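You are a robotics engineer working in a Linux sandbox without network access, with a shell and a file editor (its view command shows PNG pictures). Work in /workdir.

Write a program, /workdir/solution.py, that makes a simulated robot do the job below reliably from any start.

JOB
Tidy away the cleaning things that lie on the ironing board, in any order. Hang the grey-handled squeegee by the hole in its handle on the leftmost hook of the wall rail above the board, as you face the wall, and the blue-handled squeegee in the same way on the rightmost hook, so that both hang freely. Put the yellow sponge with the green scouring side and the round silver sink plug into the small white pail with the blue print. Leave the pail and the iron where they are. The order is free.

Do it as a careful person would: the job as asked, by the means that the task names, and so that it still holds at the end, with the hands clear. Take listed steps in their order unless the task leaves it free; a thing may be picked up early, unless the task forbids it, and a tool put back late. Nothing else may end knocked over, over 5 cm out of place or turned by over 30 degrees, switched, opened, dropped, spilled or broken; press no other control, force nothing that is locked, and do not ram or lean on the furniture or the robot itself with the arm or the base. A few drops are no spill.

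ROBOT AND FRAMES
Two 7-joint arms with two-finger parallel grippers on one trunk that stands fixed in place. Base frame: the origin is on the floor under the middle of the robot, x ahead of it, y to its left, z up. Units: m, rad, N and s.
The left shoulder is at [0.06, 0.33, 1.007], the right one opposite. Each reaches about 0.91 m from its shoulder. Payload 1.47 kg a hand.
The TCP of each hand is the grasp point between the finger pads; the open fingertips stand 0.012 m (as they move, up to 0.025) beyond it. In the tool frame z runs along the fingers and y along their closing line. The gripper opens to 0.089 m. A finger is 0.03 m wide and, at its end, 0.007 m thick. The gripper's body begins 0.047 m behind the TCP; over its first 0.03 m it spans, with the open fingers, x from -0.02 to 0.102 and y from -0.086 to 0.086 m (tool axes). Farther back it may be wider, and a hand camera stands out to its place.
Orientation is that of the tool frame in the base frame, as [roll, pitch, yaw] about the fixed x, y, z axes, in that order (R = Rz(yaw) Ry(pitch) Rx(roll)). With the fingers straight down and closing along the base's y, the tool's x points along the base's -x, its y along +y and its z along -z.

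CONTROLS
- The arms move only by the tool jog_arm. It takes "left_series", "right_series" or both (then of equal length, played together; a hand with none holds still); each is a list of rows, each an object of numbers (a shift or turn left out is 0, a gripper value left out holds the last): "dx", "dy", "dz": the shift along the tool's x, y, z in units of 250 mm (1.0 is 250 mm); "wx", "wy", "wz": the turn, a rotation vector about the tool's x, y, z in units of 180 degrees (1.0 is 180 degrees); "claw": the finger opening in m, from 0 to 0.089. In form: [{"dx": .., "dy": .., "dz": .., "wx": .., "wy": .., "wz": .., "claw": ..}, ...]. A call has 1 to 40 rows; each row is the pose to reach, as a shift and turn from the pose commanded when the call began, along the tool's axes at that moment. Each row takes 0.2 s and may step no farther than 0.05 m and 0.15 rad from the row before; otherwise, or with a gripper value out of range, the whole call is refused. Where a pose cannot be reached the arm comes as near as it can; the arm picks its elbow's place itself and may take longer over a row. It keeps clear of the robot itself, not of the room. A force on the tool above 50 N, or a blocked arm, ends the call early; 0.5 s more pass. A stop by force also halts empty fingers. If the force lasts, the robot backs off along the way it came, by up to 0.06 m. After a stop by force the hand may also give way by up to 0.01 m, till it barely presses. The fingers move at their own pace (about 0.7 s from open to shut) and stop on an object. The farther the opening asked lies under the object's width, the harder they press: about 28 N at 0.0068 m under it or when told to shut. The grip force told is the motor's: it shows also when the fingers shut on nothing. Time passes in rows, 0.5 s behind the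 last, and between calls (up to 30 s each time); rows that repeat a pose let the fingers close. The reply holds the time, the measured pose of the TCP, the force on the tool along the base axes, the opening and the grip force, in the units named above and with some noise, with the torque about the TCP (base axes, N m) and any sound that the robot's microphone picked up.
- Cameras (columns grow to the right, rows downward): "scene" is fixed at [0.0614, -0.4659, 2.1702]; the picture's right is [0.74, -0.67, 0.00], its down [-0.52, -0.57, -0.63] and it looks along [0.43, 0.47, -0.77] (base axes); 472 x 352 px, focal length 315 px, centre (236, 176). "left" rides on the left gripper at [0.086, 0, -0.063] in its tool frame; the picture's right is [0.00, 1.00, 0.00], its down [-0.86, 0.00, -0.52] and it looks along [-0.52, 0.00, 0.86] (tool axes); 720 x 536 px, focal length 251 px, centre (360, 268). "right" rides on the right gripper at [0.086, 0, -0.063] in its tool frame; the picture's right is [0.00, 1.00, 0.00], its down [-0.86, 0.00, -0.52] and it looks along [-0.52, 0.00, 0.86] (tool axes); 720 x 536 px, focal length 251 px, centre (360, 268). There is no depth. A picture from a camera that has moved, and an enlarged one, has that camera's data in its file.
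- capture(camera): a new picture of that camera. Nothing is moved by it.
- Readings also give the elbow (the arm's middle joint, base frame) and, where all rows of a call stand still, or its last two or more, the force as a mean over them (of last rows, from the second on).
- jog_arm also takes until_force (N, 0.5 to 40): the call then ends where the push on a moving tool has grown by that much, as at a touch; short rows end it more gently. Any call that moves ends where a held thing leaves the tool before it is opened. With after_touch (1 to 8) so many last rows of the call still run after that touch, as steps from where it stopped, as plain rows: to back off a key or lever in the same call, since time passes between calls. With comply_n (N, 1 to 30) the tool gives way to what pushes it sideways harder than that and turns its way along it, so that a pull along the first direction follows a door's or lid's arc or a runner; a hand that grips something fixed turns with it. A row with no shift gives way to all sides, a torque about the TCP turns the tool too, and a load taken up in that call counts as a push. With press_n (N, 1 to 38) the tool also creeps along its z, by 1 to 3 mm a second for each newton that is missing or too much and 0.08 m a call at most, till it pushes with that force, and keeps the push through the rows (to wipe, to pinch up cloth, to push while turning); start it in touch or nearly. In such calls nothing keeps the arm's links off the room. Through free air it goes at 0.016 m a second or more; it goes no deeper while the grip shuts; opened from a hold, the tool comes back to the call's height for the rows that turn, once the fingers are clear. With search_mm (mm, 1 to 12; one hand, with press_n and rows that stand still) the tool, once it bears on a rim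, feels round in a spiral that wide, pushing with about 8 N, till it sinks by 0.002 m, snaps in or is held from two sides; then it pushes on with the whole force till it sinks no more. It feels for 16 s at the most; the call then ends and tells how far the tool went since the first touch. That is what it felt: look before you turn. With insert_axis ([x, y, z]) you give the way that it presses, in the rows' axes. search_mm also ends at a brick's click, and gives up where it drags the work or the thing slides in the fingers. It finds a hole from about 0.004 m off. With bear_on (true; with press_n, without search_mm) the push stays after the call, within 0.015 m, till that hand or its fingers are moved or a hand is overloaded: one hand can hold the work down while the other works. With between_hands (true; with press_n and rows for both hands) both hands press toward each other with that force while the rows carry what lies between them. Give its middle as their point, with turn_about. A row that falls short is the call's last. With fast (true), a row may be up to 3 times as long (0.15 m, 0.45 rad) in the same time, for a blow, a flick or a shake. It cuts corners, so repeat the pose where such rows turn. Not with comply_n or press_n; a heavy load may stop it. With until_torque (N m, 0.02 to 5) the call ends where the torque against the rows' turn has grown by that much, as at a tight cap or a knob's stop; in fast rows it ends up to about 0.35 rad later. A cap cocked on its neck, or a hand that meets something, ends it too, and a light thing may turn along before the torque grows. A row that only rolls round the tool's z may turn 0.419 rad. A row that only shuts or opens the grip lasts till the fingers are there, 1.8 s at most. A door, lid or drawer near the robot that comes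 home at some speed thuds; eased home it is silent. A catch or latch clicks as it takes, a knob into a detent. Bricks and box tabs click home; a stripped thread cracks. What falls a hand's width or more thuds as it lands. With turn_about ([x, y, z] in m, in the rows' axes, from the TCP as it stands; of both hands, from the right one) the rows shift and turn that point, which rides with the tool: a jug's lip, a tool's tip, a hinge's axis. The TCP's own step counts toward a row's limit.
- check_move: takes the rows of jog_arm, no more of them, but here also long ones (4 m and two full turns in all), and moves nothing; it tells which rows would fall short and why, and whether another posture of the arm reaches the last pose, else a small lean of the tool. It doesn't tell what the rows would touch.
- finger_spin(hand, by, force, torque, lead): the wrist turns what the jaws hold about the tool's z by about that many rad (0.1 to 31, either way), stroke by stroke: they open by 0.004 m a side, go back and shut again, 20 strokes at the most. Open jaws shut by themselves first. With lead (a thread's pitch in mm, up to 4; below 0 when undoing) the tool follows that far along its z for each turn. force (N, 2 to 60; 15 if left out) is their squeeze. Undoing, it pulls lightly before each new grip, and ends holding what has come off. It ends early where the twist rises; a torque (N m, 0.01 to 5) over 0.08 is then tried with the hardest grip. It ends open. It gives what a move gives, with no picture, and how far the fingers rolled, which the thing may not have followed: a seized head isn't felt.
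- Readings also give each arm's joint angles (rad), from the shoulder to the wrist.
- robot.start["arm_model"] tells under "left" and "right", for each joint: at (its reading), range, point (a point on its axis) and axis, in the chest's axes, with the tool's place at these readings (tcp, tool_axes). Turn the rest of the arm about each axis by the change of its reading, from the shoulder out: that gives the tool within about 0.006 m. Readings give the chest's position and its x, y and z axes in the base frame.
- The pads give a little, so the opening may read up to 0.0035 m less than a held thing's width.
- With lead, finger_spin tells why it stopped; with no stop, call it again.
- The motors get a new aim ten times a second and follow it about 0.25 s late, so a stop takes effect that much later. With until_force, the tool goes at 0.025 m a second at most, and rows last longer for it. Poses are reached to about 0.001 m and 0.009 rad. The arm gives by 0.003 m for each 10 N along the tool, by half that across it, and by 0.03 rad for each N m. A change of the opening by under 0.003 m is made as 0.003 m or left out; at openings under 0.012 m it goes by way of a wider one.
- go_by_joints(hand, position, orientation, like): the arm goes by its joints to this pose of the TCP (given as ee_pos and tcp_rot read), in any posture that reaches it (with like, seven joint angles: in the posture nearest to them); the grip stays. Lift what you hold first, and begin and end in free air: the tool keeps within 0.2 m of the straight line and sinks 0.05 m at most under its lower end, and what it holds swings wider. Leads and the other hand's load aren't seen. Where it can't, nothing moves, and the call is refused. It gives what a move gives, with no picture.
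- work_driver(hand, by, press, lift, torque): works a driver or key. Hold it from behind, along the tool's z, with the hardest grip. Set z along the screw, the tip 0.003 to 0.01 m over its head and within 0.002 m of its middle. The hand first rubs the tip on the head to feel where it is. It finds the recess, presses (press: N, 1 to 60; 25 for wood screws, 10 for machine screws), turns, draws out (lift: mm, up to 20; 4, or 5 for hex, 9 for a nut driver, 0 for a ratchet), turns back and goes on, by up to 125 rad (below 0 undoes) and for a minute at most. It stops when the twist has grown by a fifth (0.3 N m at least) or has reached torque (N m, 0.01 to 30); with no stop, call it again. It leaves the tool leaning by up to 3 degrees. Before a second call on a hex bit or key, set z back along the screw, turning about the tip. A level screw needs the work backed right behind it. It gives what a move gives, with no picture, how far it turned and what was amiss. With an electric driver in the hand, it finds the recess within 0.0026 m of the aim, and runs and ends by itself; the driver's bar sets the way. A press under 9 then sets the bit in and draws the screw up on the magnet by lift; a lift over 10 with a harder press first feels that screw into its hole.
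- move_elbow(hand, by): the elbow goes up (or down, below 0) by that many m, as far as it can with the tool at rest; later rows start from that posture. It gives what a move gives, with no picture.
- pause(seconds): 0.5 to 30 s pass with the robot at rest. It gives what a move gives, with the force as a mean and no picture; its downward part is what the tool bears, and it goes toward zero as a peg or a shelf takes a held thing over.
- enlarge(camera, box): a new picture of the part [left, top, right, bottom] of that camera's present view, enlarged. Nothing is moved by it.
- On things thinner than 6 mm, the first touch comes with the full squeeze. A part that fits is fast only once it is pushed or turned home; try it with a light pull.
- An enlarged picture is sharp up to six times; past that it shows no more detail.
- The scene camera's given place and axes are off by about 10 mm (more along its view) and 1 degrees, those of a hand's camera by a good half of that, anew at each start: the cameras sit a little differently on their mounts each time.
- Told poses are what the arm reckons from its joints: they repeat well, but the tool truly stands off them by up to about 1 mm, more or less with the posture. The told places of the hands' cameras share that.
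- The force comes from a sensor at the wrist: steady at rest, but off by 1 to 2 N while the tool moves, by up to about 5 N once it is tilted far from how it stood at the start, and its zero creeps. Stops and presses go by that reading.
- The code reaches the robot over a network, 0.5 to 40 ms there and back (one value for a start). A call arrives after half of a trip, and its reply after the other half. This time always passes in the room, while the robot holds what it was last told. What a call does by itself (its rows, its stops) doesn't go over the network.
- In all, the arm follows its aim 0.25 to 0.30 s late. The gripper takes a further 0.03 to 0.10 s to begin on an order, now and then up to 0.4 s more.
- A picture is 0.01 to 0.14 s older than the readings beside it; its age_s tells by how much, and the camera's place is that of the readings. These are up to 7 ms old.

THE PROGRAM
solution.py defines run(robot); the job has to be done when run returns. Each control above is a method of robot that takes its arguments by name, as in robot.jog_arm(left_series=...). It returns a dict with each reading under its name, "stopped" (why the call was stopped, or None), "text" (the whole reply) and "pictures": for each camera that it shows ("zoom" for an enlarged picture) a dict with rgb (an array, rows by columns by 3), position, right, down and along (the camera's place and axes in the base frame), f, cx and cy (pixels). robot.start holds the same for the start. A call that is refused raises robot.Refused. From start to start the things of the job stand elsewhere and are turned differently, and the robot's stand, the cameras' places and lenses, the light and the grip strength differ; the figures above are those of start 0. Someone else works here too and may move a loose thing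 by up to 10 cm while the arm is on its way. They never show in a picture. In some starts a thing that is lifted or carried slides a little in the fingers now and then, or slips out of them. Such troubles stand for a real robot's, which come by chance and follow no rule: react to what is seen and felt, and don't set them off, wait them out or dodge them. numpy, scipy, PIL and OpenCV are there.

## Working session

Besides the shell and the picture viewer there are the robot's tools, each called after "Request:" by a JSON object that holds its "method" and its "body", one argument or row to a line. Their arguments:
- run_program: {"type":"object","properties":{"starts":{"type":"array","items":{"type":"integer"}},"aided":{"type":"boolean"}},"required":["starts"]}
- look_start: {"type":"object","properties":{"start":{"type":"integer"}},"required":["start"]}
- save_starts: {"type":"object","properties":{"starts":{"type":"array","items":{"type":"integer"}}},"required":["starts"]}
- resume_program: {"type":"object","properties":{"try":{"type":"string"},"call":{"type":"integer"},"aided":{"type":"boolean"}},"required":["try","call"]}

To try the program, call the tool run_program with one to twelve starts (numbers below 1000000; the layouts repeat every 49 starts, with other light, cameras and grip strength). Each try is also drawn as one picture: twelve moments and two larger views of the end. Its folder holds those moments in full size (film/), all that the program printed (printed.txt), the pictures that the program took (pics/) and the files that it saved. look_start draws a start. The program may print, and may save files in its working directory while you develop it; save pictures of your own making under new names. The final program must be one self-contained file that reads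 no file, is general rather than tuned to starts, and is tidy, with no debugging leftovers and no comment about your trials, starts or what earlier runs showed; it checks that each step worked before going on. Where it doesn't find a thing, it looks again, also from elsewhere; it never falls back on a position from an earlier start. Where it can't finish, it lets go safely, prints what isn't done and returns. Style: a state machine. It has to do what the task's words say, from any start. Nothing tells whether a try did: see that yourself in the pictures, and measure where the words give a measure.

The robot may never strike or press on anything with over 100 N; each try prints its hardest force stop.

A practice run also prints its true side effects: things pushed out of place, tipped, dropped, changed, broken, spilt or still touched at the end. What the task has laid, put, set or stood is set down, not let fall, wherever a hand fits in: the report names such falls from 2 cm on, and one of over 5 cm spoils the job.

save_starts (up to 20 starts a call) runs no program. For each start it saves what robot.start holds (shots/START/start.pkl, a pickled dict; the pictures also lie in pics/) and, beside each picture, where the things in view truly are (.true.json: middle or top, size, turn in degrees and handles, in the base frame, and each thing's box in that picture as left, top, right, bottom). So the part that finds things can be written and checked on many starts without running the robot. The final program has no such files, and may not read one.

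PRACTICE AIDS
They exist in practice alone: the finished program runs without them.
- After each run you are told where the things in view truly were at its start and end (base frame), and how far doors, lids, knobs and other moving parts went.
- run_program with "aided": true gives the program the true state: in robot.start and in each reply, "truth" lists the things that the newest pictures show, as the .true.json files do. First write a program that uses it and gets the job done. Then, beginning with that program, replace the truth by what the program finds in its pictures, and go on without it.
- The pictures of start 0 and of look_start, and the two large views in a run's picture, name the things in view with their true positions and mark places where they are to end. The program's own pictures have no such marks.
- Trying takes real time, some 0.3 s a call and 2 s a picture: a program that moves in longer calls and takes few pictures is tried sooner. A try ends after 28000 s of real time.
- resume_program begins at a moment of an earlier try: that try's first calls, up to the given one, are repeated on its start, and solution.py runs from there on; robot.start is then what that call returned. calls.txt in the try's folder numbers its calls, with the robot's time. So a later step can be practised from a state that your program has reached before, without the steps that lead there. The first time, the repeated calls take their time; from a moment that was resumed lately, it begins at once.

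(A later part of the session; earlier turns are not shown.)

```bash
cd /workdir && cat parts/p6_motion* parts/p7_world*
```

```text
# ---------------------------------------------------------------- moving the arms

Option = collections.namedtuple("Option", "cost index q")
BODY_IN_VIEW = 0.95
FEELING_STEP = 0.0006


class Arm:
    """One arm with its hand and camera."""

    def __init__(self, rig, hand):
        self.rig, self.robot, self.hand = rig, rig.robot, hand
        self.kin = Kinematics(rig.robot.start, hand)
        self.aim = self.pose
        self.load = NO_LOAD
        self.mount = np.zeros(6)
        self.cast = 0.0
        self.calibrations = 0
        self.first_view = self.view(rig.robot.start["pictures"][hand])
        self.told_camera = inverse(self.pose) @ self.first_view.told

    def reading(self, name):
        return np.array(self.rig.readings[f"{self.hand}_{name}"], float)

    @property
    def pose(self):
        return pose(self.reading("ee_pos"), Rotation.from_euler("xyz", self.reading("tcp_rot")).as_matrix())

    @property
    def q(self):
        return self.reading("joint angles")

    @property
    def gap(self):
        return float(self.reading("finger_gap"))

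    @property
    def camera(self):
        """The camera's pose in the tool frame."""
        return self.told_camera @ twist(self.mount)

    @property
    def other(self):
        return self.rig.arms["left" if self.hand == "right" else "right"]

    def tool_balls(self):
        return np.vstack([hand_balls(self.gap), self.load])

    def body(self):
        return self.kin.body(self.q, self.tool_balls())

    def obstacle(self):
        return [Balls(self.body() + [0, 0, 0, 0.02])]

    # looking

    def view(self, picture):
        view = View(picture, self.mount, self.cast)
        view.clear[int(view.centre[1] + BODY_IN_VIEW * view.f):] = 0
        for hull in finger_hulls(self.gap):
            view.hide_hull(apply(self.pose, hull))
        return view

    def look(self):
        picture = self.rig.note(self.robot.capture(camera=self.hand))["pictures"][self.hand]
        return self.view(picture).hide(self.other.body())

    def look_closely(self, points):
        """An enlarged picture that holds these points."""
        whole = self.first_view
        local = apply(inverse(self.pose @ self.camera), points)
        pixels = whole.centre + whole.f * local[:, :2] / np.maximum(local[:, 2:], 0.01)
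        span = whole.size * np.clip((np.ptp(pixels, axis=0) / whole.size).max(), 1 / 6, 1)
        corner = np.clip((pixels.min(0) + pixels.max(0) - span) / 2, 0, whole.size - span)
        box = [int(round(v)) for v in np.r_[corner, corner + span]]
        return self.view(self.rig.note(self.robot.enlarge(camera=self.hand, box=box))["pictures"]["zoom"])

    def viewpoint(self, eye, target, camera_side):
        """The tool pose that puts the camera at the eye, looking at the target, on that side of the hand."""
        lens = self.camera
        axes = axes_from(np.subtract(target, eye), np.asarray(camera_side, float)) @ axes_from(lens[:3, 2], X).T
        return pose(eye - axes @ lens[:3, 3], axes)

    # straight moves

    def jog(self, targets, **options):
        """One row for each pose; returns why the arm stopped early, or None."""
        for first in range(0, len(targets), 40):
            batch = targets[first:first + 40]
            sixes = [untwist(inverse(self.aim) @ target) / [0.25, 0.25, 0.25, np.pi, np.pi, np.pi] for target in batch]
            rows = [dict(zip(("dx", "dy", "dz", "wx", "wy", "wz"), map(float, six))) for six in sixes]
            stopped = self.call(self.robot.jog_arm, **{f"{self.hand}_series": rows}, **options)
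            self.aim = self.pose if stopped or self.miss(batch[-1]) > 0.006 else batch[-1]
            if stopped:
                return stopped
        return None

    def call(self, control, **arguments):
        try:
            return self.rig.note(control(**arguments))["stopped"]
        except self.robot.Refused as refusal:
            raise Trouble(f"a move of the {self.hand} arm was refused: {refusal}") from None

    def miss(self, target):
        six = untwist(inverse(self.pose) @ target)
        return np.linalg.norm(six[:3]) + 0.05 * np.linalg.norm(six[3:])

    def slide(self, *targets, step=0.03, **options):
        rows = [self.aim]
        for target in targets:
            rows += between(rows[-1], target, step, min(0.12, 8 * step))
        return self.jog(rows[1:], **options)

    def move(self, *targets, step=0.03):
        """A straight move through free air."""
        stopped = self.slide(*targets, step=step)
        if not stopped and self.miss(targets[-1]) > 0.006:
            stopped = self.slide(targets[-1], step=step)
        if stopped or self.miss(targets[-1]) > 0.01:
            raise Trouble(f"the {self.hand} hand did not get there: {stopped or 'out of reach'}")

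    def settle(self, target, point=(0, 0, 0), within=0.0004):
        """Works off what is left between the target and the measured place of this point of the tool."""
        for _ in range(3):
            left = apply(target, point) - apply(self.pose, point)
            if np.linalg.norm(left) < within:
                return
            self.jog([pose(left) @ self.aim])
            self.aim = target

    def lower(self, target, force):
        """Goes gently to the target or to the first touch; returns by how much it stayed above the target."""
        self.slide(target, step=0.005, until_force=force)
        return self.pose[2, 3] - target[2, 3]

    def claw(self, gap):
        self.call(self.robot.jog_arm, **{f"{self.hand}_series": [{"claw": float(gap)}]})

    def wait(self, seconds):
        self.call(self.robot.pause, seconds=seconds)

    def force(self):
        self.wait(0.5)
        return self.reading("ft_force")

    def feel(self, way, farthest, force):
        """Goes that way in very small steps till it is held with this force; False where nothing holds it."""
        unloaded = self.force()
        for _ in range(int(farthest / FEELING_STEP)):
            self.move(pose(FEELING_STEP * way) @ self.aim)
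            met = (unloaded - self.force()) @ way
            note("feel", round(met, 1))
            if met > force:
                return True
        return False

    # planning

    def postures(self, targets, seeds):
        """Postures for each of the target poses: the target's index and the joint angles."""
        index = np.repeat(np.arange(len(targets)), seeds)
        spread = np.tile(np.linspace(0, 1, seeds) ** 0.4, len(targets))[:, None]
        anywhere = self.rig.random.uniform(*SEED_RANGE.T, (len(index), 7))
        q, reached = self.kin.solve(targets[index], self.q + spread * (anywhere - self.q), 30, 0.2)
        return index[reached], q[reached]

    def track(self, paths, q, tool_balls, obstacles):
        """Follows pose paths as straight moves do; gives the least room and the least slack on each."""
        room, slack = np.full(len(q), 1.0), np.full(len(q), 1.0)
        q = q.copy()
        for k in range(paths.shape[1]):
            live = np.flatnonzero((slack > 0) & (room > -0.03))
            if not len(live):
                break
            after, reached = self.kin.solve(paths[live, k], q[live], 10, 0.0)
            smooth = np.abs(after - q[live]).max(1) < 0.8
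            slack[live] = np.minimum(slack[live], np.where(reached & smooth, self.kin.slack(after), -1))
            room[live] = np.minimum(room[live], self.kin.clearance(after, tool_balls, obstacles))
            q[live] = after
        return room, slack

    def can_follow(self, path, obstacles):
        """Whether straight moves lead from the present posture along this path."""
        dense = [self.pose]
        for target in path:
            dense += between(dense[-1], target, 0.03, 0.15)
        room, slack = self.track(np.array([dense[1:]]), self.q[None], self.tool_balls(), obstacles)
        return room[0] > -0.008 and slack[0] > 0.08

    def options(self, paths, obstacles, tool_balls, costs, effort):
        """Ways to follow one of these pose paths (of equal length), the best first; effort counts the postures tried."""
        paths = np.asarray(paths)
        near = np.flatnonzero(self.kin.within_reach(paths).all(1))
        if not len(near):
            return []
        index, q = self.postures(paths[near, 0], int(np.clip(effort // len(near), 4, 80)))
        index = near[index]
        room, slack = self.track(paths[index], q, tool_balls, obstacles)
        cost = (0.15 * posture_distance(q, self.q) + 40 * np.maximum(0.03 - room, 0) + 3 * np.maximum(0.5 - slack, 0)
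                + np.asarray(costs)[index])
        return [Option(cost[k], index[k], q[k]) for k in np.argsort(cost) if room[k] > 0 and slack[k] > 0.15]

    def route(self, goal, obstacles):
        """Postures that lead to the goal through free air, or None: two random trees grow till they meet."""
        start, balls, random = self.q, self.tool_balls(), self.rig.random
        ends = self.kin.clearance(np.array([start, goal]), balls, obstacles)

        def advance(a, b):
            q = np.linspace(a, b, int(posture_distance(a, b) / 0.05) + 2)
            needed = np.minimum(0.03, np.minimum(ends[0] + 0.04 * posture_distance(q, start),
                                                 ends[1] + 0.04 * posture_distance(q, goal)) - 0.004)
            blocked = np.flatnonzero(self.kin.clearance(q, balls, obstacles) < needed)
            return (q[max(blocked[0] - 3, 0)], False) if len(blocked) else (b, True)

        def grow(tree, target):
            branch = tree[np.argmin(posture_distance(np.array([branch[-1] for branch in tree]), target))]
            end, arrived = advance(branch[-1], target)
            tree.append(branch + [end])
            return arrived

        def shorten(path):
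            kept = [0]
            while kept[-1] < len(path) - 1:
                kept.append(next(k for k in range(len(path) - 1, kept[-1], -1)
                                 if k == kept[-1] + 1 or advance(path[kept[-1]], path[k])[1]))
            return [path[k] for k in kept]

        trees = [[start]], [[goal]]
        for attempt in range(260):
            one, two = trees[attempt % 2], trees[1 - attempt % 2]
            if attempt:
                sample = start + random.uniform() * (goal - start) + random.normal(0, 0.3 + attempt / 200, 7)
                grow(one, np.clip(sample, self.kin.limits[:, 0] + 0.3, self.kin.limits[:, 1] - 0.2).clip(BENT))
            if grow(two, one[-1][-1]):
                path = trees[0][-1] + trees[1][-1][-2::-1]
                for _ in range(3):
                    path = shorten(path)
                    path = [q for a, b in zip(path, path[1:]) for q in np.linspace(a, b, 3, endpoint=False)] + [goal]
                    path = shorten(path[::-1])[::-1]
                return path[1:]
        return None

    def travel(self, route):
        """Goes along a route; False where the robot refuses a step or takes another posture.

        Straight moves are the more foreseeable, so they are used for as long as they keep to the route's postures.
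        """
        corners = [self.q] + route
        ahead = [q for a, b in zip(corners, corners[1:])
                 for q in np.linspace(a, b, int(posture_distance(a, b) / 0.15) + 2)[1:]]
        while ahead:
            tools, q, count = self.kin.tool_pose(np.array(ahead)), self.q[None], 0
            while count < len(ahead):
                after, reached = self.kin.solve(tools[count], q, 10, 0.0)
                if not reached[0] or posture_distance(after[0], ahead[count]) > 0.25 or self.kin.slack(after[0]) < 0.1:
                    break
                q, count = after, count + 1
            if count:
                self.move(*tools[:count], step=0.04)
                TR.jogged(self, q[0], ahead[count - 1], count)
            else:
                count = min(3, len(ahead))
                if not self.go_by_joints(ahead[count - 1]):
                    return False
            if posture_distance(self.q, ahead[count - 1]) > 0.5:
                return False
            ahead = ahead[count:]
        return True

    def go_by_joints(self, q):
        target = self.kin.tool_pose(q)[0]
        try:
            stopped = self.call(self.robot.go_by_joints, hand=self.hand, position=target[:3, 3].tolist(),
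                                orientation=Rotation.from_matrix(target[:3, :3]).as_euler("xyz").tolist(), like=q.tolist())
        except Trouble as trouble:
            print(trouble)
            return False
        self.aim = self.pose if stopped else target
        if stopped:
            raise Trouble(f"the {self.hand} arm was stopped on its way: {stopped}")
        return True

    def go(self, options, obstacles):
        """Goes to the first posture of the best option that has a free route; returns that option's index."""
        tried = []
        for option in options:
            if len(tried) < 6 and all(posture_distance(option.q, q) > 0.3 for q in tried):
                tried.append(option.q)
                route = self.route(option.q, obstacles + self.other.obstacle())
                if route is not None and self.travel(route):
                    return option.index
        raise Trouble(f"the {self.hand} arm finds no free way")

    def go_along(self, ways, obstacles, on_the_way, effort):
        """Goes to the beginning of the best of these ways (cost, pose path) and returns its index."""
        costs, paths = zip(*ways)
        return self.go(self.options(paths, obstacles + self.other.obstacle(), hand_balls(self.gap), costs, effort), on_the_way)


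class Rig:
    """The robot and its newest readings."""

    def __init__(self, robot):
        self.robot = robot
        self.readings = dict(robot.start)
        self.random = np.random.default_rng(0)
        self.arms = {hand: Arm(self, hand) for hand in HANDS}

    def note(self, reply):
        self.readings.update(reply)
        return reply


# ---------------------------------------------------------------- the room and the things in it

BOARD_AREA = [-0.22, -1.12], [0.22, 0.02]
FACING_WALL = pose(axes=np.c_[Z, Y, -X])
MOUNT_SPREAD = np.array([0.01, 0.01, 0.01, 0.02, 0.02, 0.02, 0.03])
BLUE_TINT, NO_TINT, SPONGE_TINT = (-9, -0.2), (-0.2, 0.13), (0.13, 9)


def locate_board(views):
    angles = np.radians(np.arange(-70, 71, 2))
    (score, frame), = BOARD.seek(views, pose(BOARD_HEIGHT_GUESS * Z), [0, -0.4], [1.1, 0.9], 0.012, angles, 1)
    return BOARD.fit(views, frame, [0.015, 0.015, 0.01, 0, 0, 0.02], 0.004) if score > 0.25 else None


def locate_rail(views, board):
    """Tries upright planes behind the board, one after the other."""
    lay = inverse(FACING_WALL) @ pose(RAIL_LENGTH / 2 * Y)
    found = [RAIL.seek(views, board @ pose(away * X) @ FACING_WALL, [0.35, -1.0], [1.0, -0.2], 0.004, [0], 1, lay)[0]
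             for away in np.arange(0.1, 0.52, 0.012)]
    frames = [RAIL.fit(views, frame, [0.006, 0.004, 0.003, 0, 0, 0.012], 0.0015)
              for _, frame in sorted(found, key=lambda one: -one[0])[:6]]
    frames += [frame @ pose(side * HOOK_SPACING * Y) for frame in frames for side in (1, -1)]
    qualities = [RAIL.quality(views, frame, 0.0015) for frame in frames]
    note("rail", np.round(qualities, 2))
    return frames[np.argmax(qualities)] if max(qualities) > 0.13 else None


def calibrate(views, patch):
    """The camera's true mount and the board's true height: with them all views agree on the cover's specks."""
    def misses(guess):
        for view in views:
            view.remount(guess[:6])
        apart = [views[a].on_plane(here, guess[6]) - views[b].on_plane(there, guess[6]) for a, b, here, there in matches]
        return np.r_[np.vstack(apart)[:, :2].ravel() / 0.001, (guess - first) / MOUNT_SPREAD]

    first = guess = np.r_[np.zeros(6), patch[2, 3]]
    for search in (25, 5):
        patch = pose((guess[6] - patch[2, 3]) * Z) @ patch
        matches = fabric_matches([view.remount(guess[:6]) for view in views], patch, search)
        if sum(len(here) for _, _, here, _ in matches) < 40:
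            return None
        guess = least_squares(misses, guess, loss="cauchy", f_scale=0.5, x_scale=0.01).x
    note("calibration", sum(len(m[2]) for m in matches), len(matches), np.round(guess * 1000, 1), np.median(np.abs(misses(guess))).round(2))
    return guess if np.median(np.abs(misses(guess))) < 0.5 else None


class Thing:
    """A loose thing: the shapes that it may lie in, the range of its tint, and the hook that it belongs on, if any."""

    def __init__(self, name, shapes, tints, least_quality, hook=None):
        self.name, self.shapes, self.tints, self.least_quality, self.hook = name, shapes, tints, least_quality, hook
        self.shape, self.frame = shapes[0], None
        self.lying, self.hung, self.done = True, False, False
        self.tries = self.threadings = 0

    def balls(self):
        return moved_balls(self.frame, self.shape.balls)

    def moved_from(self, frame):
        return np.linalg.norm(self.balls() - moved_balls(frame, self.shape.balls), axis=1).max()

    def coloured(self, views, points):
        """The share of these points that have the thing's tint."""
        tints = np.array([view.tint(points) for view in views])
        return ((tints > self.tints[0]) & (tints < self.tints[1])).sum() / max((~np.isnan(tints)).sum(), 3)

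    def rate(self, views, shape, frame, others):
        """The fitted pose and its quality, which is zero where the colour is wrong or another thing is in the way."""
        frame = shape.outline.fit(views, frame, [0.004, 0.004, 0, 0, 0, 0.04 * (len(shape.angles) > 1)], 0.0012, 9)
        balls = moved_balls(frame, shape.balls)
        possible = (self.coloured(views, apply(frame, shape.marks)) > 0.7
                    and all((other.distance(balls[:, :3]) - balls[:, 3]).min() > -0.018 for other in others))
        return possible * shape.outline.quality(views, frame, 0.0012), shape, frame

    def search(self, views, plane, area, others):
        return [self.rate(views, shape, frame, others) for shape in self.shapes
                for _, frame in shape.outline.seek(views, plane, *area, 0.004, shape.angles, 8, shape.lay)]

    def find(self, views, board, others):
        """Looks where the thing was and, if that place is in view and empty, all over the board."""
        rated, share = [], 1
        if self.frame is not None:
            share = self.shape.outline.share_seen(views, self.frame)
            quality, shape, frame = self.rate(views, self.shape, self.frame, others)
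            rated.append((quality / max(share, 0.45), shape, frame))
        if share > 0.4 and not (rated and rated[0][0] > 1.3 * self.least_quality):
            rated += self.search(views, board, BOARD_AREA, others)
        quality, shape, frame = max(rated, key=lambda one: one[0])
        TR.found(self, quality, frame, len(rated))
        if quality < self.least_quality:
            return False
        mirrored_alike = self.hook is None and self.frame is not None and frame[:3, 0] @ self.frame[:3, 0] < 0
        self.shape, self.frame = shape, frame @ turn(np.pi * mirrored_alike * Z)
        return True


class World:
    def __init__(self, board):
        self.board, self.rail = board, None
        self.pail = Thing("pail", [PAIL_SHAPE], (-9, 9), 0.18)
        self.plug = Thing("sink plug", [PLUG_SHAPE], NO_TINT, 0.145)
        self.sponge = Thing("sponge", SPONGE_SHAPES, SPONGE_TINT, 0.24)
        self.things = [self.plug, self.sponge, Thing("grey squeegee", [SQUEEGEE_SHAPE], NO_TINT, 0.17, hook=0),
                       Thing("blue squeegee", [SQUEEGEE_SHAPE], BLUE_TINT, 0.17, hook=HOOK_COUNT - 1)]

    def update(self, views):
        """Finds the things in these pictures, the large ones first; returns those that were seen."""
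        seen = [self.pail] if self.pail.find(views, self.board, []) else []
        for view in views if seen else []:
            view.hide_hull(apply(self.pail.frame, np.vstack([PAIL.points, PAIL_SHAPE.marks * [1, 1, 0]])))
        for thing in self.things[::-1]:
            if thing.lying and thing.find(views, self.board, [Balls(other.balls()) for other in seen]):
                thing.hung = False
                seen.append(thing)
        return seen

    def in_pail(self, thing, view):
        """Whether a picture from above the pail shows this thing in it."""
        if thing is self.sponge:
            share = thing.coloured([view], plane_grid(self.pail.frame @ pose(0.04 * Z), [-0.05] * 2, [0.05] * 2, 0.005))
            note("sponge share", share)
            return share > 0.2
        height = PAIL_FLOOR + self.sponge.done * SPONGE_SIZE[2]
        rated = thing.search([view], self.pail.frame @ pose(height * Z), ([-0.042] * 2, [0.042] * 2), [])
        note("plug in pail", np.round([r[0] for r in rated], 2))
        return max(quality for quality, _, _ in rated) > thing.least_quality

    def hook(self, thing):
        return self.rail @ pose(-thing.hook * HOOK_SPACING * Y)

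    def room(self):
        """What stands fast or hangs. The arms also keep out of the space beyond the rail's ends, for shelves and walls."""
        iron = Box(self.board, [-0.16, -0.01, -1], [0.18, 0.2, 0.15])
        behind = Box(np.eye(4), [-2, -2, 0], [-0.35, 2, 3])
        if self.rail is None:
            return [iron, behind] + [Box(self.board, low, high) for low, high in (
                ([0.2, -3, -1], [2, 3, 2]), ([0.11, -3, 0.62], [2, 3, 2]), ([-0.12, -0.18, 0.3], [2, 3, 2]),
                ([-3, -3, -1], [3, -1.10, 2]))]
        hanging = [Box(self.hook(thing), [-0.035 if thing.done else -0.18, -0.135, -0.18], [1, 0.135, 0])
                   for thing in self.things if thing.hung]
        return [iron, behind] + hanging + [Box(self.rail, low, high) for low, high in (
            ([WALL_BEHIND_HOOK, -3, -2], [2, 3, 2]), ([-0.018, -RAIL_LENGTH - 0.06, -0.005], [1, 0.06, 0.08]),
            ([-0.25, 0.33, -0.24], [2, 3, 2]), ([-0.12, 0.36, -0.38], [2, 3, 2]),
            ([-3, -3, -2], [3, -RAIL_LENGTH - 0.42, 2]))]

    def top(self):
        return Box(self.board, [-3, -3, -1], [3, 3, 0])

    def aloft(self):
        """The obstacles for moves that stay above everything on the board, wherever that may lie."""
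        return self.room() + [self.top(), Box(self.board, [-0.19, -0.92, -1], [0.19, 0, PAIL_HEIGHT + 0.005])]

    def loose(self, but):
        """The things on the board as obstacles; the pail's handle stands out from it."""
        return [Column(thing.frame[:3, 3], PAIL_RADIUS + 0.01, thing.frame[2, 3] + PAIL_HEIGHT) if thing is self.pail
                else Balls(thing.balls())
                for thing in [self.pail] + self.things if thing.lying and thing.frame is not None and thing is not but]

    def down_to(self, thing):
        """The obstacles for a move down to this thing."""
        return self.room() + [Touchable(self.top())] + self.loose(thing)

    def is_free(self, place, thing):
        balls = moved_balls(place, thing.shape.balls)
        return all((other.distance(balls[:, :3]) - balls[:, 3]).min() > -0.005 for other in self.room() + self.loose(thing))

    def free_places(self, thing):
        """Poses in which the thing lies wholly on the board and well clear of the others."""
        spots = itertools.product(np.arange(-0.16, 0.17, 0.04), np.arange(-0.95, 0, 0.05), np.radians(np.arange(0, 360, 15)))
        places = np.array([level([x, y, 0], angle) for x, y, angle in spots]) @ thing.shape.lay
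        points = thing.shape.balls[:, :3] @ places[:, :3, :3].transpose(0, 2, 1) + places[:, None, :3, 3]
        inside = np.minimum(np.interp(-points[..., 1], BOARD_ALONG, BOARD_HALF_WIDTH) - np.abs(points[..., 0]), -points[..., 1])
        room = np.min([other.distance(apply(self.board, points)) - thing.shape.balls[:, 3]
                       for other in self.room() + self.loose(thing)], 0)
        return self.board @ places[(inside.min(1) > 0.015) & (room.min(1) > 0.02)]
```

```bash
cd /workdir && cat parts/p8_plans*
```

```text
# ---------------------------------------------------------------- planning

Plan = collections.namedtuple("Plan", "cost thing arm grip options place")
HOVER = 0.15
RELEASE = 0.009

# The way of a hole on to its hook, in the hook's frame (mm and degrees). Over the tip the hole is nearly upright:
# the wire's x, how far under the hole's middle its axis crosses the wire, its height, and what is added to the entry tilt.
ENTRY_ROWS = [(-45, 9, 38, 4), (-18.2, 9, 38, 4), (-18.2, 9, 33.5, 4), (-18.2, 7.5, 25, 3), (-18.2, 5.3, 21.5, 2),
              (-18.2, 2.7, 18, 1), (-18.1, 0, 14.5, 0), (-17.2, 0, 11.8, 0)]
# Then the squeegee swings down: the hole's x and z, and the tilt. Too much tilt for the depth would wedge it.
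SWING_ROWS = [(-16.3, 9.5, 20), (-15.1, 7.2, 26), (-14.3, 5.9, 32), (-13.4, 4.9, 38), (-12.4, 4, 44), (-11.4, 2.8, 50),
              (-10, 1.6, 58), (-8.2, 0.6, 66), (-6.2, -0.3, 74), (-4, -0.8, 82)]
SIGHT_SIDES = (0.07, 0, -0.07)
DROOPS = (0.07, 0.02)
BACK_OFF = 0.08

# A style of hanging: the entry tilt, the spin about the hole that eases the reach, and the tilt when letting go.
Style = collections.namedtuple("Style", "entry spin last cost")
STYLES = [Style(entry, spin, last, (entry - 8) / 25 + abs(spin) / 70 + (82 - last) / 40)
          for entry in (8, 14, 20) for spin in (0, 18, -18, 36, -36) for last in (82, 66)]


def at_hook(hook, place, tilt, spin):
    fade = np.clip((65 - tilt) / 40, 0, 1)
    return hook @ pose(place) @ turn(-np.radians(tilt) * Y) @ turn(np.radians(spin * fade) * Z)


def sighting_poses(hook, style):
    """Poses of the squeegee from which the hand's camera sees the hook."""
    return [at_hook(hook, [-0.065, side, -0.02], 30, style.spin) for side in SIGHT_SIDES]


def entry_poses(hook, style):
    return [at_hook(hook, [(x - under * np.sin(np.radians(style.entry + tilt))) / 1000, 0, z / 1000], style.entry + tilt, style.spin)
            for x, under, z, tilt in ENTRY_ROWS]


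def swing_poses(hook, style):
    return [at_hook(hook, [x / 1000, 0, z / 1000], tilt, style.spin) for x, z, tilt in SWING_ROWS if tilt <= style.last]


def hanging_path(hook, style, grip_pose):
    """The tool's path at the hook: sighting, threading, swinging and backing off."""
    swing = swing_poses(hook, style)
    swing += swing[-1:] * (len(SWING_ROWS) - len(swing))
    return np.array(sighting_poses(hook, style) + entry_poses(hook, style) + swing
                    + [pose(-BACK_OFF * hook[:3, 0]) @ swing[-1]]) @ grip_pose


def descent(target):
    return [pose(height * Z) @ target for height in np.linspace(HOVER, 0, 5)]


def pail_poses(world, thing, grip):
    """Tool poses that bring the thing deep into the pail with the hand clear of its wall, and their costs."""
    load = moved_balls(inverse(grip.pose), thing.shape.balls)
    balls = np.vstack([load, hand_balls(grip.width + RELEASE)])
    support = PAIL_FLOOR + world.plug.done * PLUG_HEIGHT / 2 + world.sponge.done * SPONGE_SIZE[2]
    falls, shifts = np.arange(0.05, -0.001, -0.002), np.arange(-0.03, 0.031, 0.003)
    found = []
    for lean in range(-12, 43, 6):
        x, y, z, radius = moved_balls(leaning(lean), balls).T
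        lowest = support - (z - radius)[:len(load)].min()
        below_rim = PAIL_HEIGHT - (z + lowest + np.r_[np.arange(0.12, 0.05, -0.01), falls][:, None, None])
        wall = PAIL_RADIUS - 0.002 - PAIL_TAPER * np.maximum(below_rim, 0)
        room = (np.hypot(np.maximum(wall - np.hypot(x + shifts[:, None], y), 0), np.minimum(below_rim, 0)) - radius).min(-1)
        room = np.minimum.accumulate(room)[-len(falls):]
        tilt = np.arccos(np.clip((leaning(lean) @ inverse(grip.pose))[2, 2], -1, 1))
        cost = np.where(room > 0.003, 50 * falls[:, None] + 80 * np.maximum(0.01 - room, 0) + tilt, np.inf)
        i, j = np.unravel_index(cost.argmin(), cost.shape)
        found.append((cost[i, j], pose([shifts[j], 0, lowest + falls[i]]) @ leaning(lean)))
    found = [one for one in sorted(found, key=lambda one: one[0])[:3] if np.isfinite(one[0])]
    return [(cost, world.pail.frame @ turn(angle * Z) @ tool)
            for cost, tool in found for angle in np.radians(np.arange(0, 360, 30))]


def drooped(grip, droop):
    """The tool's pose on a squeegee whose blade has sunk by this angle between the pads."""
    pads = apply(grip.pose, PADS_ON_HANDLE)
    return pose(pads) @ turn(droop * Y) @ pose(-pads) @ grip.pose


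def goal_ways(world, thing, grip, droop):
    """Paths on which a hand with this grip brings the thing where it belongs, and their costs."""
    if thing.hook is None:
        return [(cost, descent(tool)) for cost, tool in pail_poses(world, thing, grip)]
    return [(style.cost, hanging_path(world.hook(thing), style, drooped(grip, droop))) for style in STYLES]


def goal_obstacles(world, thing):
    return world.down_to(world.pail) if thing.hook is None else world.aloft()


def best_of_each(options, keys):
    """The least cost for each key that has an option."""
    return {keys[option.index]: option.cost for option in options[::-1]}


def useful_grips(world, arm, thing, droop):
    """The grips with which this arm gets the thing to its goal; their costs include that way's."""
    grips = thing.shape.grips if thing.hook is None else HANGING_GRIPS
    ways = [(k, cost, path) for k, grip in enumerate(grips) for cost, path in goal_ways(world, thing, grip, droop)]
    if not ways:
        return []
    keys, costs, paths = zip(*ways)
    options = arm.options(paths, goal_obstacles(world, thing), hand_balls(grips[0].width), costs, 2000)
    return [grips[k]._replace(cost=grips[k].cost + cost) for k, cost in best_of_each(options, keys).items()]


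def pick_options(world, arm, thing, frames, grips):
    """Options to go down to the thing in one of these poses; an option's index counts the grips within the poses."""
    if not len(frames) or not grips:
        return []
    paths = [descent(frame @ grip.pose) for frame in frames for grip in grips]
    costs = [grip.cost for _ in frames for grip in grips]
    return arm.options(paths, world.down_to(thing), hand_balls(grips[0].opening), costs, 1500)


def plan_direct(world, thing, useful):
    """A plan to take the thing from where it lies to its goal, or None."""
    plans = []
    for arm, grips in useful.items():
        options = pick_options(world, arm, thing, [thing.frame], grips)
        if options:
            best = options[0]
            plans.append(Plan(best.cost, thing, arm, grips[best.index], [o for o in options if o.index == best.index], None))
    return min(plans, key=lambda plan: plan.cost, default=None)


def plan_shift(world, thing, useful, random):
    """A plan to lay the thing elsewhere on the board, so that it can be taken to its goal from there, or None."""
    places = world.free_places(thing)
    places = places[random.permutation(len(places))[:400]]
    worth = np.full(len(places), np.inf)
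    for arm, grips in useful.items():
        for option in pick_options(world, arm, thing, places, grips):
            worth[option.index // len(grips)] = min(worth[option.index // len(grips)], option.cost)
    order = [k for k in np.argsort(worth)[:40] if np.isfinite(worth[k])]
    plans = []
    for arm in useful:
        options = pick_options(world, arm, thing, [thing.frame], thing.shape.grips)
        picks = best_of_each(options, range(len(thing.shape.grips)))
        keys = list(picks)
        grips = [thing.shape.grips[k]._replace(cost=picks[k]) for k in keys]
        for put in pick_options(world, arm, thing, places[order], grips):
            place, k = order[put.index // len(keys)], keys[put.index % len(keys)]
            plans.append(Plan(put.cost + 2 * worth[place], thing, arm, thing.shape.grips[k],
                              [o for o in options if o.index == k], places[place]))
    return min(plans, key=lambda plan: plan.cost, default=None)
```

```bash
cd /workdir && cat parts/p9_job*
```

```text
# ---------------------------------------------------------------- the state machine

MOST_TRIES, MOST_RETRIES, MOST_TROUBLES = 7, 3, 30
TOUCH = 6.0

# Views for calibrating a camera: its side, and how far its eye is along and over the board and its aim along it.
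CALIBRATION_VIEWS = [(1, 0.25, 0.215, 0.07), (1, -0.09, 0.25, -0.07), (-1, -0.07, 0.26, -0.07), (-1, -0.11, 0.215, 0.07)]
SURVEY_SPOTS = {"left": (-0.18, -0.4), "right": (-0.74, -0.52)}


class Job:
    """Each state is a method that returns the next state. A state that raises Trouble leads to `recover`."""

    def __init__(self, robot):
        self.rig = Rig(robot)
        self.arm = self.rig.arms["right"]
        self.parked = {self.arm.other}
        self.calibrated = set()
        self.world = self.plan = None
        self.entered = collections.Counter()
        self.troubles = self.retries = 0
        self.way_back = []
        self.held = self.goal = None
        self.hook = self.style = self.unloaded = self.aside = None

    def run(self):
        state = self.find_board
        while state is not None:
            self.entered[state] += 1
            TR.state(self, state)
            try:
                state = state()
            except Trouble as trouble:
                print(f"{state.__name__}: {trouble}")
                self.troubles += 1
                ending = {self.give_up: self.clear_away, self.clear_away: self.report}
                hopeless = self.troubles >= MOST_TROUBLES if self.held is None else self.retries > 3 * MOST_RETRIES
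                state = ending.get(state, self.give_up if hopeless else self.recover)

    # getting to know the room

    def find_board(self):
        if self.entered[self.find_board] == 1:
            views = [arm.first_view for arm in self.rig.arms.values()]
        else:
            for arm in self.rig.arms.values():
                arm.move(arm.aim @ turn(0.4 * (-1) ** self.entered[self.find_board] * Z) @ pose(-0.02 * Z))
            views = [arm.look() for arm in self.rig.arms.values()]
        board = locate_board(views)
        if board is None:
            raise Trouble("the ironing board is not seen")
        self.world = World(board)
        return self.set_up

    def set_up(self):
        """Goes on with what is still unknown; the left arm stays still till the wall is known."""
        left, right = (self.rig.arms[hand] for hand in HANDS)
        if self.world is None:
            return self.find_board if self.entered[self.find_board] < 4 else self.report
        if right not in self.calibrated:
            self.use(right)
            return self.calibrate
        if self.world.rail is None and self.entered[self.find_rail] < 4:
            return self.find_rail
        if left not in self.calibrated:
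            self.use(left)
            return self.calibrate
        return self.survey

    def calibrate(self):
        arm, world = self.arm, self.world
        arm.calibrations += 1
        if arm.calibrations == 3:
            self.calibrated.add(arm)
        along = apply(inverse(world.board), arm.kin.shoulder)[1]
        along += np.sign(-0.5 - along) * 0.1 * arm.calibrations
        patch = world.board @ pose(np.clip(along, -0.72, -0.22) * Y)
        views = [self.look_from(apply(patch, [0, eye, up]), apply(patch, aim * Y), side * patch[:3, 1] + 1.5 * Z, 50)
                 for side, eye, up, aim in CALIBRATION_VIEWS]
        arm.cast += np.nanmedian([view.tint(plane_grid(patch, [-0.15, -0.2], [0.15, 0.2], 0.01)) for view in views])
        found = calibrate(views, patch)
        if found is None:
            raise Trouble(f"the {arm.hand} camera's views do not agree")
        arm.mount, world.board[2, 3] = found[:6], found[6]
        self.calibrated.add(arm)
        return self.set_up

    def find_rail(self):
        board, again = self.world.board, self.entered[self.find_rail] - 1
        x, y, _ = apply(inverse(board), self.arm.kin.shoulder)
        eyes = [[min(x + 0.25, -0.17), y + side + 0.04 * again, 0.56 + 0.05 * again * (-1) ** again] for side in (0.08, 0.35)]
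        views = [self.look_from(apply(board, eye), apply(board, [0.3, -0.58, 0.62]), Z) for eye in eyes]
        self.world.rail = locate_rail(views, board)
        if self.world.rail is None:
            raise Trouble("the hook rail is not seen")
        return self.set_up

    def survey(self):
        """Looks over the whole board, each time from slightly other places."""
        world, views = self.world, []
        aside = 0.05 * np.sin(2.4 * (self.entered[self.survey] - 1))
        for arm in (self.arm, self.arm.other):
            self.use(arm)
            for along in SURVEY_SPOTS[arm.hand]:
                views.append(self.look_from(apply(world.board, [-0.03, along + aside, 0.34]),
                                            apply(world.board, [-0.05, along + aside, 0]), -world.board[:3, 0]))
        seen = world.update(views)
        for thing in [world.pail] + self.left_to_do():
            if thing not in seen:
                thing.frame = None
        return self.check_pail if world.pail in seen and (world.plug not in seen or world.sponge not in seen) else self.choose

    # choosing and taking a thing

    def choose(self):
        world = self.world
        ready = [thing for thing in self.left_to_do() if thing.frame is not None
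                 and (world.pail.frame if thing.hook is None else world.rail) is not None]
        waiting = [world.sponge] if world.plug in ready and world.sponge in ready else []
        for things, droop in itertools.product(([thing for thing in ready if thing not in waiting], waiting), DROOPS):
            useful = {}
            for thing in things:
                useful[thing] = {arm: useful_grips(world, arm, thing, droop) for arm in self.rig.arms.values()}
                self.plan = plan_direct(world, thing, useful[thing])
                if self.plan:
                    return self.approach
            for thing in things:
                self.plan = plan_shift(world, thing, useful[thing], self.rig.random)
                if self.plan:
                    return self.approach
        if not self.left_to_do():
            return self.clear_away
        for thing in self.left_to_do():
            thing.tries += 2
        raise Trouble("not seen or out of reach: " + ", ".join(thing.name for thing in self.world.things if not thing.done))

    def approach(self):
        plan = self.plan
        plan.thing.tries += 1
        self.retries = 0
        self.use(plan.arm)
        self.arm.claw(plan.grip.opening)
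        self.arm.go(plan.options, self.world.aloft())
        return self.align

    def align(self):
        """Goes down in two stages, and looks before each one whether the things still lie where they did."""
        arm, world, thing = self.arm, self.world, self.plan.thing
        for height in (0.06, 0):
            before = thing.frame
            if thing not in world.update([arm.look()]):
                raise Trouble(f"the {thing.name} is not where it was")
            target = thing.frame @ self.plan.grip.pose
            above = pose((arm.aim[2, 3] - target[2, 3]) * Z) @ target
            if thing.moved_from(before) > 0.02 or not arm.can_follow([above, target], world.down_to(thing)):
                return self.withdraw
            arm.move(above)
            self.way_back.append(above)
            if arm.lower(pose(height * Z) @ target, TOUCH) > 0.004:
                raise Trouble(f"the hand met something over the {thing.name}")
        before = thing.frame
        return self.withdraw if thing in world.update([arm.look()]) and thing.moved_from(before) > 0.012 else self.grasp

    def withdraw(self):
        print(f"something has moved at the {self.plan.thing.name}")
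        self.go_back()
        return self.choose

    def grasp(self):
        arm, thing, grip = self.arm, self.plan.thing, self.plan.grip
        arm.claw(grip.squeeze)
        note("gap", arm.gap, arm.reading("finger_force"))
        if not self.grip_is_right():
            raise Trouble(f"the fingers did not close on the {thing.name}")
        self.take_load(inverse(arm.pose) @ thing.frame)
        thing.lying = False
        arm.move(pose(0.02 * Z) @ arm.aim, step=0.007)
        arm.move(pose((HOVER - 0.02) * Z) @ arm.aim)
        self.way_back = []
        self.check_hold()
        return self.carry

    def carry(self):
        if self.plan.place is not None or self.retries > MOST_RETRIES:
            return self.go_to_place
        return self.go_to_pail if self.plan.thing.hook is None else self.sight_hook

    def go_to_place(self):
        """Brings the thing over a free place on the board, the planned one if it can be had."""
        arm, world, thing = self.arm, self.world, self.plan.thing
        planned = thing.frame if self.plan.place is None else self.plan.place
        free = world.free_places(thing)
        places = [planned, *free[self.rig.random.permutation(len(free))[:200]]]
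        usable = [place for place in places if world.is_free(place, thing)]
        ways = [(5 * (place is not planned or self.retries % 2), descent(place @ inverse(self.held))) for place in usable]
        self.goal = usable[arm.go_along(ways, world.down_to(thing), world.aloft(), 3000)]
        world.update([arm.look().hide(moved_balls(arm.pose, arm.load))])
        if not world.is_free(self.goal, thing):
            raise Trouble(f"the place for the {thing.name} is no longer free")
        return self.set_down

    def set_down(self):
        arm, thing = self.arm, self.plan.thing
        self.check_hold()
        self.way_back = [arm.aim]
        target = self.goal @ inverse(self.held)
        arm.move(pose((arm.aim[2, 3] - target[2, 3]) * Z) @ target)
        if arm.lower(target, 4.0) > 0.012:
            raise Trouble(f"the {thing.name} met something over the board")
        self.release(self.plan.grip.opening)
        thing.frame = self.goal
        self.go_back()
        if thing not in self.world.update([arm.look()]):
            raise Trouble(f"the {thing.name} is not seen where it was laid")
        return self.choose

    # the pail

    def go_to_pail(self):
        arm, world = self.arm, self.world
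        poses = pail_poses(world, self.plan.thing, self.plan.grip)
        ways = [(cost, descent(tool)) for cost, tool in poses]
        target = poses[arm.go_along(ways, world.down_to(world.pail), world.aloft(), 1000)][1]
        self.goal = inverse(world.pail.frame) @ target
        return self.put_in_pail

    def put_in_pail(self):
        arm, world, pail = self.arm, self.world, self.world.pail
        before = pail.frame
        if not pail.find([arm.look().hide(moved_balls(arm.pose, arm.load))], world.board, []):
            raise Trouble("the pail is not seen")
        if np.linalg.norm(pail.frame[:3, 3] - before[:3, 3]) > 0.015:
            print("the pail has moved")
            return self.go_to_pail
        self.check_hold()
        target = pose(pail.frame[:3, 3] - before[:3, 3]) @ before @ self.goal
        arm.move(pose(HOVER * Z) @ target)
        self.way_back = [arm.aim]
        left = arm.lower(target, 3.5)
        note("left", left, arm.reading("ft_force"))
        if left > 0.02:
            raise Trouble(f"the {self.plan.thing.name} met something on its way into the pail")
        self.release(self.plan.grip.width + RELEASE)
        self.plan.thing.frame = None
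        self.go_back()
        return self.check_pail

    def check_pail(self):
        """Looks into the pail for those of its things that do not lie on the board."""
        world = self.world
        missing = [thing for thing in (world.plug, world.sponge) if thing.frame is None and not thing.done]
        if missing:
            self.use(min(self.rig.arms.values(), key=lambda arm: np.linalg.norm(world.pail.frame[:3, 3] - arm.kin.shoulder)
                         - 0.15 * (arm is self.arm)))
            self.arm.claw(OPEN)
            view = self.look_from(apply(world.pail.frame, 0.28 * Z), world.pail.frame[:3, 3], -world.board[:3, 0])
            world.pail.find([view], world.board, [])
            for thing in missing:
                thing.done = world.in_pail(thing, view)
                thing.lying = not thing.done
        if self.plan and self.plan.thing in missing and not self.plan.thing.done:
            raise Trouble(f"the {self.plan.thing.name} is not seen in the pail")
        return self.choose

    # the hooks

    def sight_hook(self):
        """Measures the hook with the same camera that sees the hole, from three sides."""
        arm, world = self.arm, self.world
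        self.measure_hole()
        hook, grip_pose = world.hook(self.plan.thing), inverse(self.held)
        ways = [(style.cost, hanging_path(hook, style, grip_pose)) for style in STYLES]
        self.style = STYLES[arm.go_along(ways, world.aloft(), world.aloft(), 2500)]
        note(self.style, arm.q)
        views = []
        for squeegee in sighting_poses(hook, self.style):
            arm.move(squeegee @ grip_pose)
            views.append(arm.look_closely(apply(hook, HOOK_SURROUNDINGS)))
        self.hook = locate_hook(views, hook)
        if self.hook is None:
            raise Trouble("the hook is not seen clearly")
        return self.thread

    def thread(self):
        """Brings the hole down over the hook's tip. A handle that comes down on the tip instead turns in the fingers."""
        arm, thing = self.arm, self.plan.thing
        self.hook = self.hook @ pose(THREADING_SEARCH[thing.threadings % len(THREADING_SEARCH)])
        thing.threadings += 1
        before, high, above, *inward = entry_poses(self.hook, self.style)
        self.way_back = []
        for squeegee in (before, high, above):
            self.measure_hole()
            self.way_back.append(arm.aim)
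            arm.move(squeegee @ inverse(self.held), step=0.012)
        arm.settle(arm.aim, self.held[:3, 3])
        self.unloaded, self.aside = arm.force(), np.zeros(3)
        for squeegee in inward:
            self.guide(squeegee, LIGHT_PUSH)
            if self.measure_hole() > 0.003:
                raise Trouble("the hole has missed the hook")
        return self.swing

    def swing(self):
        """Swings the threaded squeegee down. The farther the tool tilts, the less exact is the force reading."""
        for k, squeegee in enumerate(swing_poses(self.hook, self.style)):
            slack = LIGHT_PUSH + 0.4 * k
            self.guide(squeegee, slack)
            if self.measure_hole() > 0.0012 and k < 4:
                self.guide(squeegee, slack)
        return self.test_hook

    def test_hook(self):
        """A light pull down the handle: the hook has to hold against it."""
        arm = self.arm
        if not arm.feel(-(arm.pose @ self.held)[:3, 0], 0.008, 2.5):
            self.way_back = [pose(-BACK_OFF * self.hook[:3, 0]) @ arm.aim]
            raise Trouble("the hook does not hold the squeegee")
        return self.let_go

    def let_go(self):
        self.release(self.plan.grip.opening)
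        self.way_back, self.plan.thing.hung = [], True
        self.arm.move(pose(-BACK_OFF * self.hook[:3, 0]) @ self.arm.aim, step=0.012)
        return self.check_hook

    def check_hook(self):
        arm, thing = self.arm, self.plan.thing
        hanging = at_hook(self.hook, [-0.003, 0, -0.003], 89, 0)
        arm.wait(2)
        for side in (None, 0.08, -0.08):
            view = arm.look() if side is None else self.look_from(apply(self.hook, [-0.28, side, -0.1]), apply(self.hook, -0.08 * Z), Z)
            if hangs(view, hanging):
                thing.done, thing.lying = True, False
                return self.choose
        raise Trouble(f"the {thing.name} does not hang on its hook")

    # trouble and the end

    def recover(self):
        """Backs out of the step; goes on with a thing that is still held, else starts afresh from looking."""
        arm = self.arm
        if self.held is not None:
            self.retries += 1
            on_hook = self.hook is not None and np.linalg.norm((inverse(self.hook) @ arm.pose @ self.held)[:3, 3]) < 0.027
            slipped = not self.still_held()
            if on_hook and (slipped or not self.way_back):
                return self.let_go
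            if slipped:
                print(f"the {self.plan.thing.name} has slipped from the hand")
                self.release(self.plan.grip.opening)
        elif self.way_back:
            arm.claw(self.plan.grip.opening)
        self.go_back()
        if self.held is not None:
            return self.carry
        self.plan = None
        return self.set_up

    def give_up(self):
        """Sets what is still held down on the middle line of the board, or on whatever lies there."""
        arm = self.arm
        self.go_back()
        if self.held is not None:
            board = self.world.board
            x, y, height = apply(inverse(board) @ arm.pose, arm.load[:, :3].mean(0))
            arm.move(pose(board[:3, :2] @ [-x, np.clip(y, -0.7, -0.4) - y]) @ arm.aim)
            self.way_back = [arm.aim]
            arm.lower(pose(-height * Z) @ arm.aim, 4.0)
            self.release(self.plan.grip.opening)
            self.go_back()
        return self.report if self.world is None else self.clear_away

    def clear_away(self):
        for arm in (self.arm, self.arm.other):
            self.park(arm)
        return self.report

    def report(self):
        undone = ["everything"] if self.world is None else [thing.name for thing in self.world.things if not thing.done]
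        print("not done: " + ", ".join(undone) if undone else "all is tidied away")

    # what the states share

    def left_to_do(self):
        return [thing for thing in self.world.things if not thing.done and thing.tries < MOST_TRIES]

    def use(self, arm):
        self.park(arm.other)
        self.parked.discard(arm)
        self.arm = arm

    def park(self, arm):
        """Takes the hand out to its own side, fingers down."""
        if arm not in self.parked:
            out = np.sign(arm.kin.shoulder[1])
            ways = [(abs(angle - 70) / 60, [level(arm.kin.shoulder + 0.25 * heading(out * np.radians(angle)) + 0.24 * Z,
                                                  out * np.radians(angle) + np.pi) @ DOWN]) for angle in range(10, 111, 20)]
            arm.go_along(ways, self.world.aloft(), self.world.aloft(), 150)
            self.parked.add(arm)

    def look_from(self, eye, target, camera_side, most_roll=180):
        """A picture of the target from as near to the eye as the arm can get."""
        arm = self.arm
        inward = unit(arm.kin.shoulder + 0.25 * Z - eye)
        ways = []
        for pull, roll in itertools.product(np.arange(0, 0.3, 0.04), (0, 25, -25, 50, -50, 90, -90, 180)):
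            if abs(roll) <= most_roll:
                there = eye + pull * inward
                side = apply(turn(np.radians(roll) * unit(target - there)), camera_side)
                ways.append((10 * pull + min(abs(roll), 60) / 90, [arm.viewpoint(there, target, side)]))
        arm.go_along(ways, self.world.aloft(), self.world.aloft(), 600)
        return arm.look()

    def go_back(self):
        way, self.way_back = self.way_back[::-1], []
        if way and self.arm.slide(*way, step=0.015, until_force=20):
            raise Trouble(f"the {self.arm.hand} hand is held on its way back")

    def take_load(self, held):
        self.held = held
        self.arm.load = moved_balls(held, self.plan.thing.shape.balls)

    def release(self, opening):
        self.arm.claw(opening)
        self.held, self.arm.load = None, NO_LOAD
        self.plan.thing.lying = True

    def grip_is_right(self):
        grip = self.plan.grip
        return max(grip.squeeze - 0.003, 0.45 * grip.width) < self.arm.gap < grip.width + 0.007

    def still_held(self):
        thing = self.plan.thing
        self.arm.wait(1)
        if thing is not self.world.sponge:
            return self.grip_is_right()
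        return thing.coloured([self.arm.look()], apply(self.arm.pose, BETWEEN_THE_PADS)) > 0.5

    def check_hold(self):
        if not self.still_held():
            raise Trouble(f"the {self.plan.thing.name} is not in the hand")

    def measure_hole(self):
        """Finds anew where the squeegee's hole is in the hand and tells how far it has moved."""
        arm = self.arm
        self.check_hold()
        before = arm.pose @ self.held
        pads = apply(inverse(self.held), PADS_ON_HANDLE)
        now = locate_handle(arm.look_closely(apply(before, HANDLE_SURROUNDINGS)), before, pads)
        if now is None:
            raise Trouble(f"the hole of the {self.plan.thing.name} is not seen")
        self.take_load(inverse(arm.pose) @ now)
        return np.linalg.norm(now[:3, 3] - before[:3, 3])

    def guide(self, squeegee, slack):
        """Brings the squeegee to this pose on the hook, giving way where the wire pushes on the hole's side."""
        arm = self.arm
        self.way_back.append(arm.aim)
        for _ in range(4):
            arm.move(pose(self.aside) @ squeegee @ inverse(self.held), step=0.006)
            push = (arm.force() - self.unloaded) @ squeegee[:3, :3]
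            note("guide", push.round(1), (self.aside @ self.hook[:3, :3] * 1000).round(1), ((inverse(self.hook) @ arm.pose @ self.held)[:3, 3] * 1e3).round(1), ((inverse(self.hook) @ squeegee)[:3, 3] * 1e3).round(1))
            wedged = abs(push[2]) > slack + 2
            if wedged or np.linalg.norm(push[:2]) < slack:
                break
            self.aside += GIVE * squeegee[:3, :2] @ push[:2]
        if wedged or np.linalg.norm(push) > slack + 6:
            raise Trouble("the hole binds on the hook")


HOOK_SURROUNDINGS = np.array([[-0.025, 0.02, -0.015], [-0.025, -0.02, -0.015], [0.015, 0.02, 0.055], [0.015, -0.02, 0.055]])
HANDLE_SURROUNDINGS = np.array([[0.03, 0.03, 0.015], [0.03, -0.03, 0.015], [-0.06, 0.03, 0], [-0.06, -0.03, 0]])
BETWEEN_THE_PADS = plane_grid(pose(0.012 * Z), [-0.01, -0.012], [0.011, 0.013], 0.004)
THREADING_SEARCH = 0.0018 * np.array([0 * X, -0.5 * Z, Y, -Y, -X, X])
LIGHT_PUSH = 2.5
GIVE = 0.00015
HANDLE_PLAY = np.array([0.003, 0.001, 0.0015, 0.012, 0.06, 0.012])


def locate_hook(views, guess):
    shifts = np.array(list(itertools.product(np.arange(-0.012, 0.0121, 0.002), repeat=3)))
    frames = guess @ twist(np.c_[shifts, 0 * shifts])
    frame = HOOK.fit(views, frames[HOOK.score(views, frames, 0.001).argmax()], [0.0012, 0.001, 0.0015, 0, 0, 0], 0.0004)
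    quality = HOOK.quality(views, frame, 0.0004)
    note("hook", frame[:3, 3].round(4), (untwist(inverse(guess) @ frame)[:3] * 1000).round(1), round(quality, 2))
    return frame if quality > 0.1 else None


def locate_handle(view, guess, pads):
    """The squeegee may have slid in the fingers, and turned between their pads."""
    def fitted(frame):
        for freedom in (1, 0.4):
            frame = HANDLE.fit([view], frame, freedom * HANDLE_PLAY, 0.0002, pivot=pads)
        return HANDLE.quality([view], frame, 0.0003), frame

    slides = [[x, 0, 0, 0, angle, 0] for x in np.arange(-0.024, 0.025, 0.0015) for angle in np.arange(-0.4, 0.41, 0.02)]
    frames = guess @ pose(pads) @ twist(slides) @ pose(-pads)
    quality, frame = max(map(fitted, (guess, frames[HANDLE.score([view], frames, 0.001).argmax()])), key=lambda one: one[0])
    note("handle", (untwist(inverse(guess) @ frame) * 1000).round(1), round(quality, 2))
    if np.linalg.norm(np.cross(frame[:3, 3] - guess[:3, 3], unit(guess[:3, 3] - view.eye))) < 0.0006:
        frame = guess @ twist(0.4 * untwist(inverse(guess) @ frame))  # It has not moved: average its uncertain distance.
    return frame if quality > 0.15 else None


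def hangs(view, hanging):
    frame = SQUEEGEE.fit([view], hanging, [0.002, 0.002, 0.002, 0.1, 0.05, 0.04], 0.001)
    quality = SQUEEGEE.quality([view], frame, 0.001)
    note("hangs", (untwist(inverse(hanging) @ frame) * 1000).round(1), round(quality, 2))
    return quality > 0.12


def run(robot):
    Job(robot).run()
```

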